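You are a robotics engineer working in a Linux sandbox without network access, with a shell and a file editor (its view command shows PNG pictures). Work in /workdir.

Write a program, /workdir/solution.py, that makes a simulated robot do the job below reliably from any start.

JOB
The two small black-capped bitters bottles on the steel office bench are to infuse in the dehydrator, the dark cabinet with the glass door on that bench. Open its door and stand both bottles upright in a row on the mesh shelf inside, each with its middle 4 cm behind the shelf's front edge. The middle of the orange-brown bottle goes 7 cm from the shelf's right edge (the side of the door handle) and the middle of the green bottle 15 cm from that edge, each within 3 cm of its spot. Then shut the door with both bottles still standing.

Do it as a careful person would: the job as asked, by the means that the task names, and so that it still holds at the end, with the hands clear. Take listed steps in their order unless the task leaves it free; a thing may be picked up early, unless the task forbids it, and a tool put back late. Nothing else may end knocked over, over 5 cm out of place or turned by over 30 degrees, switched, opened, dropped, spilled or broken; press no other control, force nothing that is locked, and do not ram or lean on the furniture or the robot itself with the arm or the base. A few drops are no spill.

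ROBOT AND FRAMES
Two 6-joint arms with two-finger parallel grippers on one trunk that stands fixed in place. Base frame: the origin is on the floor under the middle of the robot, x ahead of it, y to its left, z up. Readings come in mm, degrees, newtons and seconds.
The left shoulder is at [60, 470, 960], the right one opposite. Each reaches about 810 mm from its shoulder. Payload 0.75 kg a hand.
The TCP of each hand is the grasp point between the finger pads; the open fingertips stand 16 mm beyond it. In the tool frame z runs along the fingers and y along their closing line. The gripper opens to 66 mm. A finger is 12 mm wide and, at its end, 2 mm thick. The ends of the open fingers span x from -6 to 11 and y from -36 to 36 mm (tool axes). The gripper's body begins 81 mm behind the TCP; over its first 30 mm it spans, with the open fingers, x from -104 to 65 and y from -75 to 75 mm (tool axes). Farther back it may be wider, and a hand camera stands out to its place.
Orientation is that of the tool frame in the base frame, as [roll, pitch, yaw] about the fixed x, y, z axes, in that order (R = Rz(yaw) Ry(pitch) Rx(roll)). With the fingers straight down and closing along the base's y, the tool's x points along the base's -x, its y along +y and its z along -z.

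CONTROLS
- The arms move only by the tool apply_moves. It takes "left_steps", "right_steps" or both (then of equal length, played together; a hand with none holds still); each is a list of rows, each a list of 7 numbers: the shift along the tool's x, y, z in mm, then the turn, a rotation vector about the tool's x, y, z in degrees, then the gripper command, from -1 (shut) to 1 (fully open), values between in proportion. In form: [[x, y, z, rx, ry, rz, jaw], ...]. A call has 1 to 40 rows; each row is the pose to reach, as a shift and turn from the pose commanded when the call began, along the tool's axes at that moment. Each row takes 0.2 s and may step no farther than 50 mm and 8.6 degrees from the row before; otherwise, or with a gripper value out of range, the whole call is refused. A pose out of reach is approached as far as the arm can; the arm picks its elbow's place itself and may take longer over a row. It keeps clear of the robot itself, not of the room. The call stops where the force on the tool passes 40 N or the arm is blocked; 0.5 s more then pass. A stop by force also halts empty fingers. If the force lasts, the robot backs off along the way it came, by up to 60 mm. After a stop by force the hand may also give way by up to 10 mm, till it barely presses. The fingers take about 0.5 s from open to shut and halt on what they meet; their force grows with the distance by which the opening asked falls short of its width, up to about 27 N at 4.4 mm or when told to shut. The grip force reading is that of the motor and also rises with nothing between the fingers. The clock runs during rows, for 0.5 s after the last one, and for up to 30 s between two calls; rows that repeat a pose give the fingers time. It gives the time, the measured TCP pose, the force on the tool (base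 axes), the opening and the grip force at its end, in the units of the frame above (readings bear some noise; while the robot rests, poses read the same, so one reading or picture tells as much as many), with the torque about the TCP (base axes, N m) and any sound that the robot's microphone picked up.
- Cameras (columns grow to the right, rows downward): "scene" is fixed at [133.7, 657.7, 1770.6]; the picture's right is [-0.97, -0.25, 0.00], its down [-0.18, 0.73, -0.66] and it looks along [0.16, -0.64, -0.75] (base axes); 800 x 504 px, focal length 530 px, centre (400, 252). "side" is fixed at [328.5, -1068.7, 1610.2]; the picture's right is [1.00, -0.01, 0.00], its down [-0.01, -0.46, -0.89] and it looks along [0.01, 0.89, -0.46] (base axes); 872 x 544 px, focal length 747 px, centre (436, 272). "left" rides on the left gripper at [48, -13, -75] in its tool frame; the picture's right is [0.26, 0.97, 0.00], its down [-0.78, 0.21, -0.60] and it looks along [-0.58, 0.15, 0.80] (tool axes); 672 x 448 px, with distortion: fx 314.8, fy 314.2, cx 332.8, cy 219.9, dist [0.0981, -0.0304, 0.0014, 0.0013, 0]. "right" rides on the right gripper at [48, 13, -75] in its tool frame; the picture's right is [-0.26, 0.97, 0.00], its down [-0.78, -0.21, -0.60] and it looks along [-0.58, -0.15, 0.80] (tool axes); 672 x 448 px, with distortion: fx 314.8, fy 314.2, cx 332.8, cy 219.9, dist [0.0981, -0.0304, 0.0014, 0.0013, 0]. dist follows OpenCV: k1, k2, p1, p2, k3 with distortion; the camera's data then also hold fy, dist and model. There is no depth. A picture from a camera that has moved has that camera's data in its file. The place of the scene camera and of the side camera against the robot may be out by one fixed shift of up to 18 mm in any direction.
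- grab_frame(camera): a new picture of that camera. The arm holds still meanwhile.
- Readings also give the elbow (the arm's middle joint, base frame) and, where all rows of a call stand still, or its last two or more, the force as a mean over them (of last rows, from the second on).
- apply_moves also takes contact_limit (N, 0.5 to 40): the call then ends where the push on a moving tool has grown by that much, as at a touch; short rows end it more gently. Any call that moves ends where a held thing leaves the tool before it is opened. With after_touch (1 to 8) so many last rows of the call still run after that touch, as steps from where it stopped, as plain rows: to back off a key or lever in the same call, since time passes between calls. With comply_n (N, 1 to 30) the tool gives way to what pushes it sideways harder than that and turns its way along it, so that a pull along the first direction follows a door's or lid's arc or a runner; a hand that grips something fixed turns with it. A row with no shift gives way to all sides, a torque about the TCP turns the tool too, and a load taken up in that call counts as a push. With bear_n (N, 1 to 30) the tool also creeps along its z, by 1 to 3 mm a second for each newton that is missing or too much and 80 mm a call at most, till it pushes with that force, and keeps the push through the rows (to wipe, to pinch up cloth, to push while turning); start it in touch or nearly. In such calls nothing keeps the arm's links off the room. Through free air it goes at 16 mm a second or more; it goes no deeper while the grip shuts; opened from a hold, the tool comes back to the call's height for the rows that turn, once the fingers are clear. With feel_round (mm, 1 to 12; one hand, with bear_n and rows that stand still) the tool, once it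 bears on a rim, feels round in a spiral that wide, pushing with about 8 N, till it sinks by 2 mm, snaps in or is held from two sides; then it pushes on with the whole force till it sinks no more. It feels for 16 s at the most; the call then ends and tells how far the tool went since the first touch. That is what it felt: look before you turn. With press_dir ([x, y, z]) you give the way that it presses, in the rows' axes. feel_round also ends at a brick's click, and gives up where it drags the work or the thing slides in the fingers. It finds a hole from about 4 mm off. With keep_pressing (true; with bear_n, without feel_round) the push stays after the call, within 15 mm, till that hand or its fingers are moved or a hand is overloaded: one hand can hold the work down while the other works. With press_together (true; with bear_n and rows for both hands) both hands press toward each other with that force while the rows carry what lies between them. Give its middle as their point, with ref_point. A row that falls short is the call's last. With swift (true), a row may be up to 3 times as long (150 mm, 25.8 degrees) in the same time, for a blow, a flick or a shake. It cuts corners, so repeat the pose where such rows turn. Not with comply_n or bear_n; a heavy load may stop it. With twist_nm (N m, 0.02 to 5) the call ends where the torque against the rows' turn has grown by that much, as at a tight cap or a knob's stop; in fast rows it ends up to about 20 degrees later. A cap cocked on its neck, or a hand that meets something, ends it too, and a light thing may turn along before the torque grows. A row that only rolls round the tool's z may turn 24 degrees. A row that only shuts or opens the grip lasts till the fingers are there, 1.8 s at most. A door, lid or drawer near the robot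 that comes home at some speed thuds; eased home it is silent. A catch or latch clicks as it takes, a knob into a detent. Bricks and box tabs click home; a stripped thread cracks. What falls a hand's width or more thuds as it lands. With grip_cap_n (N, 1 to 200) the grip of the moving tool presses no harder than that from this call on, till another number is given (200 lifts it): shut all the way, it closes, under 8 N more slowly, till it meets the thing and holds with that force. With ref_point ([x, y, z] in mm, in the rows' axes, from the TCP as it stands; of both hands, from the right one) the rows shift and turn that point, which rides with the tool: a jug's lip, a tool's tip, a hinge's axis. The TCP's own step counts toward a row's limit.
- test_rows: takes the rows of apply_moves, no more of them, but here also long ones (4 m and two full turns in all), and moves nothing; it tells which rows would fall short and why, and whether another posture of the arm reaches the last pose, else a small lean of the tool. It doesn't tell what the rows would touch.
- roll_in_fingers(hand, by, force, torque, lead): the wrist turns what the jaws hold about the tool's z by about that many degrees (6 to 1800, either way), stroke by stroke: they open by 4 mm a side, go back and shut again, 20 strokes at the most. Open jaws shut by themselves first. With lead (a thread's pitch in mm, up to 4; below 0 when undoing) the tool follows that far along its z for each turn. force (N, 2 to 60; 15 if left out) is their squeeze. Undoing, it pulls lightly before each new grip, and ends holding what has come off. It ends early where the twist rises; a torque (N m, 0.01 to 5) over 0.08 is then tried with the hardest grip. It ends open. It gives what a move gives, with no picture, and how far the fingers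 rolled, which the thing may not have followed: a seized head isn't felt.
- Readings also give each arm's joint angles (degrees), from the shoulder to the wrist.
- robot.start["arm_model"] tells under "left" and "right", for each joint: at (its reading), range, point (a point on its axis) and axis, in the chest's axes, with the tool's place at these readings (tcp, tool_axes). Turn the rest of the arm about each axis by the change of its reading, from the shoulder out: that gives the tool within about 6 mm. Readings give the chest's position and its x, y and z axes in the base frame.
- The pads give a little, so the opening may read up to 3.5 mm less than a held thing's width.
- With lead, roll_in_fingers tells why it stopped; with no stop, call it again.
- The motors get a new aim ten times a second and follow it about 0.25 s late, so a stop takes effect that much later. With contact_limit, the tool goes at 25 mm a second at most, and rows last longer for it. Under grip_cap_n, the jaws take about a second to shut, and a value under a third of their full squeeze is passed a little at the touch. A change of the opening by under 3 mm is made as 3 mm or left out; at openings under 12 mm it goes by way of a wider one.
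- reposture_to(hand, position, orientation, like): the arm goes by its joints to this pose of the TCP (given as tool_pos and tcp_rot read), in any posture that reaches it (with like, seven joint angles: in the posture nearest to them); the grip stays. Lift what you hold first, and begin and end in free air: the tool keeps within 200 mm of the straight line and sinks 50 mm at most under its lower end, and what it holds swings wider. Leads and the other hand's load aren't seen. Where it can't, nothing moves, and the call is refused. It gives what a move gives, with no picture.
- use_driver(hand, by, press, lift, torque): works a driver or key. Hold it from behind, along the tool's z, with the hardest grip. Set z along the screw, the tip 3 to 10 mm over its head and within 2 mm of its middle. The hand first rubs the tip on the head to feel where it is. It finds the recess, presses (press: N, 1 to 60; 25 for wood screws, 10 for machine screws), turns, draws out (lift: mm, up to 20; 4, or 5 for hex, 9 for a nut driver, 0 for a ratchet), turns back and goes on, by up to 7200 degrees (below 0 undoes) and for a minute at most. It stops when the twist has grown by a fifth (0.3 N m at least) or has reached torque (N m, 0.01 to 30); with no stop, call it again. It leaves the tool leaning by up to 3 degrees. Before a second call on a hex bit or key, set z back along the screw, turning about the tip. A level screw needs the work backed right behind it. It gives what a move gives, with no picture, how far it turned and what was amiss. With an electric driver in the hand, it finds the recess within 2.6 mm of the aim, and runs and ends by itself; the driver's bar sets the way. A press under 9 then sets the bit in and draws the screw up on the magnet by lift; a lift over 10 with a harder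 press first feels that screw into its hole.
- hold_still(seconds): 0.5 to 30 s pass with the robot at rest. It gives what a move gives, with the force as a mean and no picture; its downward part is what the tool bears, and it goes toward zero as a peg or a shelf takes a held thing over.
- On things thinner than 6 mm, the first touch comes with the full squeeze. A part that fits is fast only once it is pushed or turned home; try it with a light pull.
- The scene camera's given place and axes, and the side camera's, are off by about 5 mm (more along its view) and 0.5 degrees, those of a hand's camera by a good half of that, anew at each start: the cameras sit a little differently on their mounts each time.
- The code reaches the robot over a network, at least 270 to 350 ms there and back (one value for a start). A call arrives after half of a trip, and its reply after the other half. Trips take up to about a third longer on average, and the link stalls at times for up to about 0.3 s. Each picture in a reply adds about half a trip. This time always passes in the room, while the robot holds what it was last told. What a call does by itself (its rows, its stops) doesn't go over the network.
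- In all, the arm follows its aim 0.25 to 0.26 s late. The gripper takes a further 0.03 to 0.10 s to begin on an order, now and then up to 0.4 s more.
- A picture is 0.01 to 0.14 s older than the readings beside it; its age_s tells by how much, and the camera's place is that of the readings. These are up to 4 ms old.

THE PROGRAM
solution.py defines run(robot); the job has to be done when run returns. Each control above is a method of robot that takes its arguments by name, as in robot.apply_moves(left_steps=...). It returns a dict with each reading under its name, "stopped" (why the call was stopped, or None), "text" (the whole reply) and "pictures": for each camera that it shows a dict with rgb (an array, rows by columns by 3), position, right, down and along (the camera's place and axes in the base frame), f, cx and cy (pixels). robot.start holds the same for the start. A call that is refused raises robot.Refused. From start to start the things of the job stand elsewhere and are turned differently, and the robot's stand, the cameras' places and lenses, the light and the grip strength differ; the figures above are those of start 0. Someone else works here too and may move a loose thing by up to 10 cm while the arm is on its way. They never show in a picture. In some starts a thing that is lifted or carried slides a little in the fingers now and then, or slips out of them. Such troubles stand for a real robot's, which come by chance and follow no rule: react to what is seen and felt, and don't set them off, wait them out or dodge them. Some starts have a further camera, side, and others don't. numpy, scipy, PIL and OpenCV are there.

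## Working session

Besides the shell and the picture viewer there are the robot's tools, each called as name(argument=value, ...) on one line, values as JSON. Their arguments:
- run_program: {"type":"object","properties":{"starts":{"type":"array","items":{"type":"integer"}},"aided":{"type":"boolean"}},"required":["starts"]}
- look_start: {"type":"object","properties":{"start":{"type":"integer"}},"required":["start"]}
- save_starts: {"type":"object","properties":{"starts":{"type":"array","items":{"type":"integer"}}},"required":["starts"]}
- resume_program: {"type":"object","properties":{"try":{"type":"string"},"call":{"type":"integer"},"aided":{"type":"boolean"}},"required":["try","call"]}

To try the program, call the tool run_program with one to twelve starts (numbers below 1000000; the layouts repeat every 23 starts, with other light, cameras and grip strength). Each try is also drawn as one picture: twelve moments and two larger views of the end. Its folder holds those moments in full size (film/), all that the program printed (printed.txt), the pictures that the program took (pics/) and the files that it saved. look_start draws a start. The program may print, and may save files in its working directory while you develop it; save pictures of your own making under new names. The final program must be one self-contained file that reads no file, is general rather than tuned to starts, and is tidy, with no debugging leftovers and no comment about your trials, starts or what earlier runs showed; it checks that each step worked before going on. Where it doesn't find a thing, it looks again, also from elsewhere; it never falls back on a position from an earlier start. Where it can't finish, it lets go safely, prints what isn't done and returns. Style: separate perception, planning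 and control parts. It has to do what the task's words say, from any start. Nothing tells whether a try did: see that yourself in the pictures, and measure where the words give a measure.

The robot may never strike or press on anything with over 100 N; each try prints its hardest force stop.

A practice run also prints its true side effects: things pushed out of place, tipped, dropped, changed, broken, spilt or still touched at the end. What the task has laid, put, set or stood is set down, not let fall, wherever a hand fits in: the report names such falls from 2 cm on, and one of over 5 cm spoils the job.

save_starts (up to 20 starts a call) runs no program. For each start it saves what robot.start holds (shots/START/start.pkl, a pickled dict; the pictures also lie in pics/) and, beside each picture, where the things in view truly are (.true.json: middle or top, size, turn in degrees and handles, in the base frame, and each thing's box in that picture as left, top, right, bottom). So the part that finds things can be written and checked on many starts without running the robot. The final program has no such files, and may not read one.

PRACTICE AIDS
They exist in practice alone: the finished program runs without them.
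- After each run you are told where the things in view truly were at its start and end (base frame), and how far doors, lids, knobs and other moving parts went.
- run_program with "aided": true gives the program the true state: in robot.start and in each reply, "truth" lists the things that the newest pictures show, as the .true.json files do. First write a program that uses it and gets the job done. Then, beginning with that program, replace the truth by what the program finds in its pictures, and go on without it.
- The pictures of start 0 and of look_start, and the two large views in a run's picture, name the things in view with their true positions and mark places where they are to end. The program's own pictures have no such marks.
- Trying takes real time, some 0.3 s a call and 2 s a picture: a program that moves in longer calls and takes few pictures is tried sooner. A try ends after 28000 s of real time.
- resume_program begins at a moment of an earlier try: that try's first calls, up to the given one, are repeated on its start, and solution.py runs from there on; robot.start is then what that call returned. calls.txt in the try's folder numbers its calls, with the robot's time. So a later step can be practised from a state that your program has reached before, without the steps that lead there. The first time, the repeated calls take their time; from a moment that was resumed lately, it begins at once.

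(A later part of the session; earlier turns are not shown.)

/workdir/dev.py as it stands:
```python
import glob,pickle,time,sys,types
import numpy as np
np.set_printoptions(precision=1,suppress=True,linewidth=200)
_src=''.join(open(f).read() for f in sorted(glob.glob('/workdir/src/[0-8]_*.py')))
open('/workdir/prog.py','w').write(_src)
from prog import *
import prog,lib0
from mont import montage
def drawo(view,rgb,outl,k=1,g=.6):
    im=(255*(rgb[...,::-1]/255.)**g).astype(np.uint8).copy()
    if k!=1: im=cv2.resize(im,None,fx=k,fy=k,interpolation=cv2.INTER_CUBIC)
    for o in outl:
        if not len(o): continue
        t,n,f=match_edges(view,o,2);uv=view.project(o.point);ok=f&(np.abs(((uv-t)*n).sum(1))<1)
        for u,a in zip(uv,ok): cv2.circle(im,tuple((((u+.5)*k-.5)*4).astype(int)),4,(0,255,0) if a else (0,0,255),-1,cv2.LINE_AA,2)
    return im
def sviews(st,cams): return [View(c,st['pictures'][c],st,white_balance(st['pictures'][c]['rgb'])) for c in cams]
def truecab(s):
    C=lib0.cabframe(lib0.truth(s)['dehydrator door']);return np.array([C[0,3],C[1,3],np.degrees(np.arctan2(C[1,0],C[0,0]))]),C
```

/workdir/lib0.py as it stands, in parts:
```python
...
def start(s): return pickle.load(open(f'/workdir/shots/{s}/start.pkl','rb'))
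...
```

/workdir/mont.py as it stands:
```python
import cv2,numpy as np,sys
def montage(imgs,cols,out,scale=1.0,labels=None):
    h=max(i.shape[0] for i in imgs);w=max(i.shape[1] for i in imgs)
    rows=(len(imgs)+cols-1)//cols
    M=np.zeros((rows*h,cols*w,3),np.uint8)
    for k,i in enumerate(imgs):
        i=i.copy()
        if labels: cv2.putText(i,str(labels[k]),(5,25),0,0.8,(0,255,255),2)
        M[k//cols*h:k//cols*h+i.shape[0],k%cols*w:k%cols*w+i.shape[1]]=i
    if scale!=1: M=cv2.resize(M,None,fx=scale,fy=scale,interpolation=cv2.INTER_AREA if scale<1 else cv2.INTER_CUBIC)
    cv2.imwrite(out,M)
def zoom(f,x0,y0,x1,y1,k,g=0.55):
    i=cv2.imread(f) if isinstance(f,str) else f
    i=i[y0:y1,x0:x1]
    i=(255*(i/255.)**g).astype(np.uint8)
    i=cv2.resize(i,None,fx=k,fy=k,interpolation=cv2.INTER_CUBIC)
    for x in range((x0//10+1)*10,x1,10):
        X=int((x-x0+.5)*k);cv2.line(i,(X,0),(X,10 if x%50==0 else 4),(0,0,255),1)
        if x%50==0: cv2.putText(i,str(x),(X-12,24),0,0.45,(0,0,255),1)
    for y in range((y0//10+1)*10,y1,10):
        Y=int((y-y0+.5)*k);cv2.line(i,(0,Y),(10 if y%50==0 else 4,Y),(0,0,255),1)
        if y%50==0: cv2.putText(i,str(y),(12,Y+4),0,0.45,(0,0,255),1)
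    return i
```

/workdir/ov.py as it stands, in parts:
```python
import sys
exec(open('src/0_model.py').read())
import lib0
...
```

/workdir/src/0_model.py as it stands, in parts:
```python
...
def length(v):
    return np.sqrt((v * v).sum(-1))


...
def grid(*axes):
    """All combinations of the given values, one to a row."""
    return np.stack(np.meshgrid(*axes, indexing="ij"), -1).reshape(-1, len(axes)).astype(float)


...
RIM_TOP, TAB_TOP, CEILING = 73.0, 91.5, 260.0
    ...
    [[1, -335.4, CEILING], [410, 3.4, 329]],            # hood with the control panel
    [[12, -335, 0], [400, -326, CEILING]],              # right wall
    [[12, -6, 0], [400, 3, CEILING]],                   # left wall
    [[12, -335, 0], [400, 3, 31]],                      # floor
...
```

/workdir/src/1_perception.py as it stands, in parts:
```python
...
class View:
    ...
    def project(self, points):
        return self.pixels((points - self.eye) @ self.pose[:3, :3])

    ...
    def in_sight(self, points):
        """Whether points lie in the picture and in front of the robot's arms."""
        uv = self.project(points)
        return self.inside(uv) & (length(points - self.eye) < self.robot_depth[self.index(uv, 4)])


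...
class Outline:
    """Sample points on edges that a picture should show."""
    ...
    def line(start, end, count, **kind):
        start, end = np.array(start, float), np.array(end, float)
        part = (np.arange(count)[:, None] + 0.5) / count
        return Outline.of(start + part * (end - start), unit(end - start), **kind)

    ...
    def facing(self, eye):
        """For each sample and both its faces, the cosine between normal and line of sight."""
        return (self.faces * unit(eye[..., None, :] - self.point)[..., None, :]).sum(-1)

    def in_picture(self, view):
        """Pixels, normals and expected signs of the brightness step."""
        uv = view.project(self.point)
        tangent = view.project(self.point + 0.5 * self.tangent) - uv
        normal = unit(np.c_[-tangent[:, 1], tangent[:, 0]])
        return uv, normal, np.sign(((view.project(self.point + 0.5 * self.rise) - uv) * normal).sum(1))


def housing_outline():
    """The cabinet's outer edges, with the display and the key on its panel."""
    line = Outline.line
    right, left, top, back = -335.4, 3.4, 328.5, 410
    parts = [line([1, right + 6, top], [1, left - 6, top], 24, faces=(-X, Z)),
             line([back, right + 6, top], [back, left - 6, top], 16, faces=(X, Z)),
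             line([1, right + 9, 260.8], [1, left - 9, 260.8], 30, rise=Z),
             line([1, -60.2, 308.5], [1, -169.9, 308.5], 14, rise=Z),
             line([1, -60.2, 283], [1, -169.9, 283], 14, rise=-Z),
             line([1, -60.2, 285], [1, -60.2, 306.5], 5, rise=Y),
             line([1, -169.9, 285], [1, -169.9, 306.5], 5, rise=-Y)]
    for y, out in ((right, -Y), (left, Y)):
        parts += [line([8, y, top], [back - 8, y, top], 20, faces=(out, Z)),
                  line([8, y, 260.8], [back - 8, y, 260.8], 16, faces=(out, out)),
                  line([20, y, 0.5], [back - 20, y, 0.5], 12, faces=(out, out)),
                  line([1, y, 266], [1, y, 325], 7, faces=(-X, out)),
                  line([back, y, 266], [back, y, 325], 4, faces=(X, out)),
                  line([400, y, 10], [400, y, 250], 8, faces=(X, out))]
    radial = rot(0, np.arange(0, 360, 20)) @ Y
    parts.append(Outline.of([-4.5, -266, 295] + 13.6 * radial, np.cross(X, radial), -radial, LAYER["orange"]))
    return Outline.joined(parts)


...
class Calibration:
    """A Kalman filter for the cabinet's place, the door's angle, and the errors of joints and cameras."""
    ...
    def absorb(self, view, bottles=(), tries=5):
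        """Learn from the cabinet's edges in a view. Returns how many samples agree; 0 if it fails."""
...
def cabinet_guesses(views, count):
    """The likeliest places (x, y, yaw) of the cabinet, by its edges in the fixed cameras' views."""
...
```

View /workdir/v/a.png

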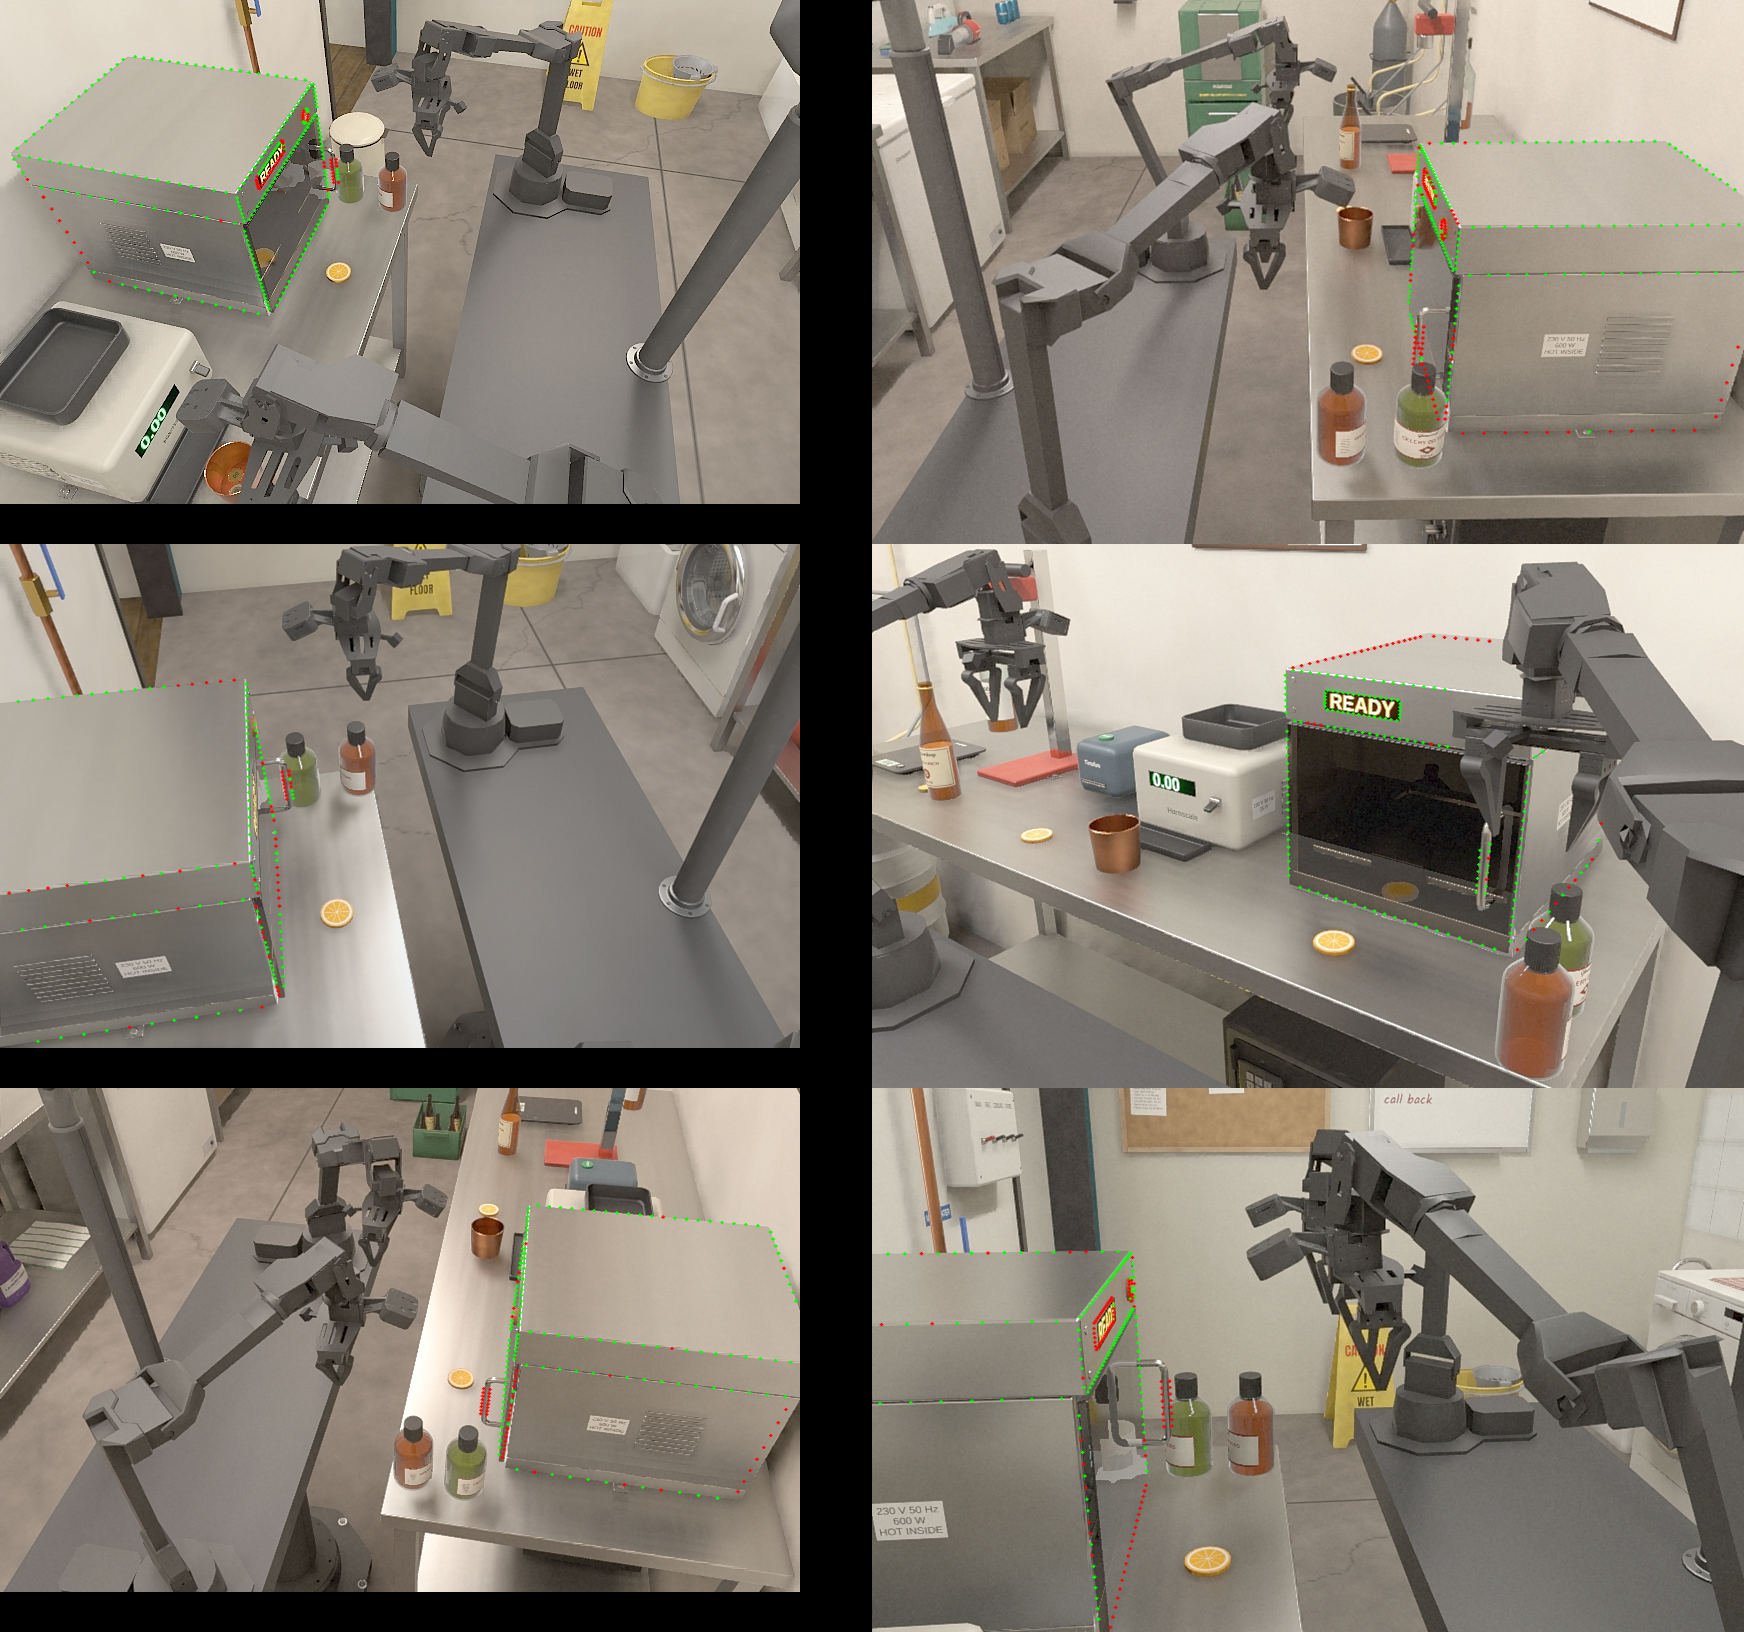

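```bash
cd /workdir; cat > t2.py <<'E'
from dev import *
V=[]
for s in range(40):
    st=lib0.start(s);t,C=truecab(s)
    for cam in ('scene','side'):
        v,=sviews(st,[cam]);c=Calibration(*t);c.covariance[[0,1,3],[0,1,3]]=[1,1,.01]
        if c.absorb(v): V.append(v)
print(len(V))
right,left,top,back=-335.4,3.4,328.5,410
L=Outline.line
tests={'fronttop':(L([1,right,top],[1,left,top],20,faces=(-X,Z)),X,Z),'backtop':(L([back,right,top],[back,left,top],20,faces=(X,Z)),X,Z),
'doorb':(L([1.5,-325,12.2],[1.5,-10,12.2],20),X,Z),'bar':(L([-34,-306,98],[-34,-306,170],8,faces=(Y,-Y)),X,Y)}
for n,y,out in (('r',right,-Y),('l',left,Y)):
    tests.update({n+'top':(L([8,y,top],[400,y,top],20,faces=(out,Z)),Y,Z),n+'seam':(L([8,y,260.8],[400,y,260.8],20,faces=(out,out)),Y,Z),n+'bot':(L([20,y,10],[390,y,10],20,faces=(out,out)),Y,Z),n+'rear':(L([405,y,30],[405,y,250],20,faces=(X,out)),X,Y),n+'front':(L([8,y,30],[8,y,250],20,faces=(out,out)),X,Y)})
for n,(o,a,b) in tests.items():
    G=grid(np.arange(-14,14.1,1),np.arange(-14,14.1,1));S=np.zeros(len(G));N=0
    for v in V:
        oo=o[(o.facing(v.eye).max(1)>.12)&v.in_sight(o.point)]
        if len(oo)<4: continue
        uv,nn,_=oo.in_picture(v);P=v.project(oo.point+G[:,:1,None]*a+G[:,1:,None]*b)
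        f=lambda d: map_coordinates(v.layers[0],[(P+d*nn)[...,1],(P+d*nn)[...,0]],order=1)
        S+=np.tanh(np.abs(f(.5)-f(-.5))/.5).sum(1);N+=len(oo)
    S/=N;out=[]
    for k in range(3):
        i=S.argmax();out.append(((o.point[0]+G[i,0]*a+G[i,1]*b)*(1-np.abs(o.tangent[0])),round(S[i],2)));S[length(G-G[i])<4]=0
    print(n,N,*[f'{p} {s}' for p,s in out])
E
python t2.py
```

```text
80
fronttop 1359 [  1.   -0.  327.5] 0.96 [  5.   -0.  326.5] 0.85 [ -1.   -0.  331.5] 0.79
backtop 607 [409.   -0.  329.5] 0.79 [405.   -0.  331.5] 0.72 [413.   -0.  327.5] 0.71
doorb 1212 [ 1.5 -0.  12.2] 0.82 [-1.5 -0.  15.2] 0.72 [ 4.5 -0.   9.2] 0.71
bar 586 [ -28. -307.    0.] 0.82 [ -30. -300.    0.] 0.79 [ -38. -302.    0.] 0.76
rtop 972 [   0.  -335.4  328.5] 0.67 [   0.  -339.4  327.5] 0.48 [   0.  -331.4  330.5] 0.48
rseam 361 [   0.  -333.4  261.8] 0.75 [   0.  -330.4  258.8] 0.75 [   0.  -338.4  263.8] 0.71
rbot 536 [   0.  -336.4    3. ] 0.44 [   0.  -329.4   24. ] 0.43 [   0.  -333.4    0. ] 0.42
rrear 190 [ 410.  -335.4    0. ] 0.52 [ 413.  -332.4    0. ] 0.49 [ 416.  -329.4    0. ] 0.45
rfront 651 [  10.  -331.4    0. ] 0.76 [  11.  -327.4    0. ] 0.72 [   0.  -334.4    0. ] 0.72
ltop 1216 [  0.    4.4 328.5] 0.77 [  0.    0.4 329.5] 0.51 [  0.    8.4 327.5] 0.44
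lseam 491 [  0.    7.4 262.8] 0.7 [  0.    3.4 260.8] 0.65 [  0.   10.4 265.8] 0.64
lbot 501 [ 0.  -1.6 24. ] 0.57 [ 0.   0.4 -3. ] 0.55 [ 0.  -3.6 20. ] 0.54
lrear 228 [408.    5.4   0. ] 0.33 [412.    3.4   0. ] 0.31 [405.    8.4   0. ] 0.27
lfront 588 [9.  1.4 0. ] 0.95 [10.  -2.6  0. ] 0.9 [7.  5.4 0. ] 0.87
```

```bash
cd /workdir; python - <<'E'
s=open('src/1_perception.py').read()
s=s.replace('''                  line([back, y, 266], [back, y, 325], 4, faces=(X, out)),
                  line([400, y, 10], [400, y, 250], 8, faces=(X, out))]''','''                  line([back, y, 30], [back, y, 325], 10, faces=(X, out))]''')
open('src/1_perception.py','w').write(s)
s=open('src/0_model.py').read()
s=s.replace('[400, -326, CEILING]','[410, -326, CEILING]').replace('[400, 3, ','[410, 3, ')
open('src/0_model.py','w').write(s)
E
cat > t3.py <<'E'
from dev import *
cam=sys.argv[1].split(',')
for s in range(40):
    st=lib0.start(s);t,C=truecab(s);t0=time.time()
    V=sviews(st,cam);G=cabinet_guesses(V,6);t1=time.time()
    F=[]
    for i,g in enumerate(G):
        c=Calibration(*g);F.append((round(sum(c.absorb(v,tries=3) for v in V)),i,c.state[[0,1,3]]-t))
    F.sort(key=lambda f:-f[0])
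    print(s,'%.1f %.1f'%(t1-t0,time.time()-t1),'first',G[0]-t,'best',*F[0],'others',[f[0] for f in F[1:] if np.abs(f[2]-F[0][2]).max()>12],flush=True)
E
export OMP_NUM_THREADS=1 OPENBLAS_NUM_THREADS=1; (python t3.py scene > v/s1.txt &  python t3.py side > v/s2.txt; wait); cat v/s1.txt; cut -d' ' -f1,4- v/s2.txt
```

```text
0 2.9 1.0 first [-23.  34.   0.] best 211 3 [-17.8   7.6   0.2] others [206, 0, 0, 0, 0]
1 2.9 1.1 first [-9. 10.  0.] best 182 0 [-10.   10.2   0.5] others [140, 0, 0, 0]
2 2.9 0.9 first [ 3. 10.  0.] best 139 0 [-1.5 15.9  0.4] others [0, 0, 0, 0]
3 2.9 1.0 first [1. 8. 0.] best 166 0 [2.9 8.6 0.2] others [159, 0, 0, 0, 0]
4 3.0 1.0 first [ 3. 22. -3.] best 124 0 [-2.9 15.8 -0.6] others [114, 112, 93, 87, 0]
5 3.1 1.0 first [-23.   8.   0.] best 145 0 [-18.1   3.7  -0.2] others [0, 0, 0, 0]
6 3.0 0.9 first [ 7. -5.  0.] best 170 4 [11.1 14.3  0.3] others [169, 161, 0, 0, 0]
7 3.0 0.8 first [15. 46. -3.] best 134 0 [10.9 36.9 -0.3] others [133, 101, 0, 0, 0]
8 2.9 0.8 first [ 3. -2.  0.] best 160 0 [ 3.6 -3.3  0.4] others [0, 0, 0, 0, 0]
9 2.9 0.8 first [-11.  -4.   6.] best 134 0 [-3.3  2.6  0.9] others [129, 111, 104, 83, 53]
10 3.0 0.9 first [ -9. -12.   0.] best 169 5 [ 3.8 -3.5 -0.7] others [167, 153, 145, 0]
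11 3.0 1.0 first [ 3. 22. -3.] best 143 0 [-3.6 14.2 -0.6] others [143, 0, 0, 0, 0]
12 3.0 0.8 first [ 3. 10.  0.] best 170 0 [ 2.4 12.5  0.3] others [0, 0, 0, 0, 0]
13 3.1 1.1 first [3. 2. 0.] best 225 0 [ 1.8 -0.8  0.3] others [223, 221, 221, 0, 0]
14 3.0 0.8 first [-11.   8.   0.] best 140 1 [-4.7 18.7 -0.2] others [0, 0, 0, 0]
15 3.1 0.9 first [-11. -14.   0.] best 119 3 [38.5 -5.4  0.3] others [111, 90, 78, 0, 0]
16 3.0 0.8 first [ 1. -4.  0.] best 105 1 [19.3 -5.6 -0.4] others [102, 89, 0, 0, 0]
17 3.0 0.9 first [ 145. -316.    6.] best 98 3 [ 151.2 -401.7   14.2] others [91, 85, 75, 71, 0]
18 3.0 0.9 first [-11.   0.   0.] best 203 0 [-10.8  -0.2  -0. ] others [0, 0, 0, 0]
19 3.1 0.9 first [-21. -26.   0.] best 158 1 [-3.9 -3.7 -0.3] others [153, 142, 132, 0]
20 3.0 1.0 first [1. 8. 0.] best 189 0 [ 1.1  8.3 -0. ] others [0, 0, 0, 0]
21 3.1 0.9 first [-9. -2.  0.] best 138 0 [-1.9  2.6 -0.2] others [129, 98, 0, 0]
22 3.3 0.8 first [ 3. 22.  0.] best 159 0 [-0.6 18.6  0. ] others [0, 0, 0, 0, 0]
23 3.1 0.8 first [-23. -14.   0.] best 132 0 [-15.4  -6.2   0.4] others [127, 105, 0, 0, 0]
24 3.0 0.9 first [-21. -26.   0.] best 139 1 [ -0.5 -14.7  -0.9] others [124, 101, 0, 0]
25 3.0 1.0 first [-21.  -2.   0.] best 187 0 [-17.   -1.8  -0.6] others [0, 0, 0, 0, 0]
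26 3.1 0.8 first [-11. -28.   0.] best 141 4 [ 17.5 -24.3  -0.6] others [112, 0, 0, 0, 0]
27 3.2 1.1 first [15. -2.  0.] best 189 0 [15.5 -0.3  0.1] others [183, 0, 0, 0, 0]
28 3.1 1.0 first [-11.   8.   0.] best 147 0 [-10.4   6.6  -0.5] others [0, 0, 0, 0]
29 3.2 0.9 first [-5.  7.  0.] best 169 0 [-8.1  6.3  0.3] others [168, 0, 0, 0, 0]
30 3.2 1.0 first [15. 10.  0.] best 108 0 [13.6  7.3  0.5] others [78, 78, 0, 0, 0]
31 3.2 1.0 first [15. -2.  0.] best 175 0 [13.9  0.   0.9] others [85, 0, 0, 0, 0]
32 3.2 1.0 first [-23. -40.   6.] best 123 3 [-8.7  9.1  0.9] others [120, 111, 100, 0, 0]
33 3.2 0.9 first [ 3. 24.  0.] best 134 0 [ 4.3 21.4  0.3] others [103, 0, 0, 0, 0]
34 3.0 0.9 first [ 3. 10.  0.] best 127 0 [4.1 9.  0.3] others [121, 0, 0, 0]
35 3.0 0.9 first [ 3. 10.  0.] best 164 0 [ 6.1  7.3 -0.2] others [0, 0, 0, 0, 0]
36 3.1 1.1 first [ 3. 14.  0.] best 205 0 [ 0.8 13.   0.4] others [200, 169, 0, 0]
37 3.1 1.1 first [-11.   8.   0.] best 195 5 [-16.7  -1.5   0.6] others [151, 0, 0, 0]
38 3.0 0.9 first [-11.  22.   0.] best 150 0 [-6.4 18.4 -0.4] others [0, 0, 0, 0, 0]
39 3.0 0.9 first [13. -4.  0.] best 149 5 [ 5.2 26.5  0. ] others [148, 135, 0, 0, 0]
0 first [-11.  10.   0.] best 157 0 [-11.    5.9   0.4] others [157, 0, 0, 0]
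1 first [-45. -26.   3.] best 124 2 [-12.5   6.2  -0.3] others [115, 103, 0, 0, 0]
2 first [ 3. 10. -3.] best 141 0 [ 1.2  9.2 -0.2] others [138, 125, 0, 0]
3 first [-11.  -4.   3.] best 0 0 [-11.  -4.   3.] others [0, 0, 0, 0, 0]
4 first [-21.  -2.   0.] best 133 0 [-8.4  6.4  0.3] others [130, 127, 124, 0, 0]
5 first [-35. -28.   0.] best 136 1 [-10.1  -8.6  -0.5] others [133, 129, 59, 0, 0]
6 first [-5. 67.  0.] best 172 4 [ 2.2 19.4  0.3] others [168, 131, 116, 115, 0]
7 first [-33.  -2.  -6.] best 168 0 [-13.8   6.    0.2] others [163, 92, 0, 0]
8 first [  3. -14.   0.] best 149 2 [ -2.7 -32.5   0.8] others [108, 94, 76, 0, 0]
9 first [-11.  20.   3.] best 110 2 [-1.  -1.7 -0.3] others [103, 95, 70, 0, 0]
10 first [  3. -24.   0.] best 112 2 [ 22.1 -15.8  -0.7] others [110, 0, 0, 0, 0]
11 first [-21. -14.   0.] best 149 4 [-5.8 10.6 -0.2] others [137, 131, 113, 109, 0]
12 first [-57. -38.  -3.] best 92 0 [-44.8 -27.9  -3.5] others [70, 0, 0, 0]
13 first [-33.  62.   3.] best 132 1 [ 4.8 10.1 -0.2] others [116, 115, 0, 0, 0]
14 first [-35. -28.   3.] best 124 0 [-29.6 -23.3   0.9] others [113, 113, 0, 0, 0]
15 first [-47. -14.   3.] best 94 0 [-28.8  -3.5   0. ] others [90, 89, 70, 68, 0]
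16 first [  1. -16.   0.] best 100 0 [  0.2 -13.   -0.9] others [95, 87, 73, 0, 0]
17 first [-23.  32.   0.] best 130 1 [ -6.5 -11.1  -0.6] others [129, 112, 109, 92, 0]
18 first [-23. -12.   0.] best 141 0 [-16.8  -8.8   0.1] others [135, 133, 0]
19 first [ -9. -50.   0.] best 146 0 [ -7.8 -43.8  -0.3] others [135, 91, 0, 0, 0]
20 first [ 1. -4.  0.] best 130 0 [-2.2 -1.1  0.3] others [127, 0, 0, 0, 0]
21 first [-45. -14.   3.] best 109 3 [-7.3 12.6  0.4] others [109, 106, 98, 90, 83]
22 first [-81. -62.   3.] best 68 4 [-49.1 -14.7  -3.9] others [64, 63, 0, 0, 0]
23 first [-35. -14.   0.] best 151 1 [ 0.8 -0.9 -0.1] others [149, 146, 139, 134, 0]
24 first [ -9. -50.   0.] best 171 1 [ 10.3 -24.2  -0.2] others [169, 146, 146, 98, 0]
25 first [-93. -26.   0.] best 147 0 [-49.7 -18.8  -0.5] others [143, 131, 0, 0, 0]
26 first [ 1. -4.  0.] best 144 2 [-12.8 -18.1   0.9] others [141, 141, 140, 122, 106]
27 first [-21. -14.   0.] best 124 0 [-3.  -6.2 -0.2] others [111, 69, 0, 0, 0]
28 first [-23. -28.   0.] best 148 3 [-25.8 -51.8  -0.3] others [133, 131, 123, 98, 0]
29 first [-17.  19.   0.] best 125 0 [-12.8  12.6  -0.6] others [122, 110, 110, 77]
30 first [-9. -2.  0.] best 138 0 [-2.6 -0.  -0. ] others [136, 0, 0]
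31 first [ -9. -14.   0.] best 143 1 [  6.7 -14.2  -0.3] others [140, 120, 113, 0]
32 first [1. 8. 0.] best 134 0 [ 4.6  4.3 -0. ] others [130, 130, 0, 0, 0]
33 first [-21.   0.   0.] best 106 0 [-7.4  5.7  0.1] others [102, 94, 0, 0, 0]
34 first [  3. -14.   0.] best 162 2 [-10.6 -18.4   0.7] others [94, 0, 0, 0, 0]
35 first [-21. -14.   0.] best 184 4 [ 7.7 24.4  0. ] others [172, 164, 154, 0, 0]
36 first [-9. 14.  3.] best 123 0 [-1.1  9.4  0.2] others [121, 117, 0, 0, 0]
37 first [-23. -28.   0.] best 137 0 [-21.2 -23.   -0.1] others [132, 130, 126, 0, 0]
38 first [-11.  46.  -3.] best 145 0 [-12.9  40.6  -0.8] others [139, 138, 0, 0, 0]
39 first [ -11. -112.    3.] best 96 4 [-5.9 -6.8  0.7] others [93, 0, 0, 0, 0]
```

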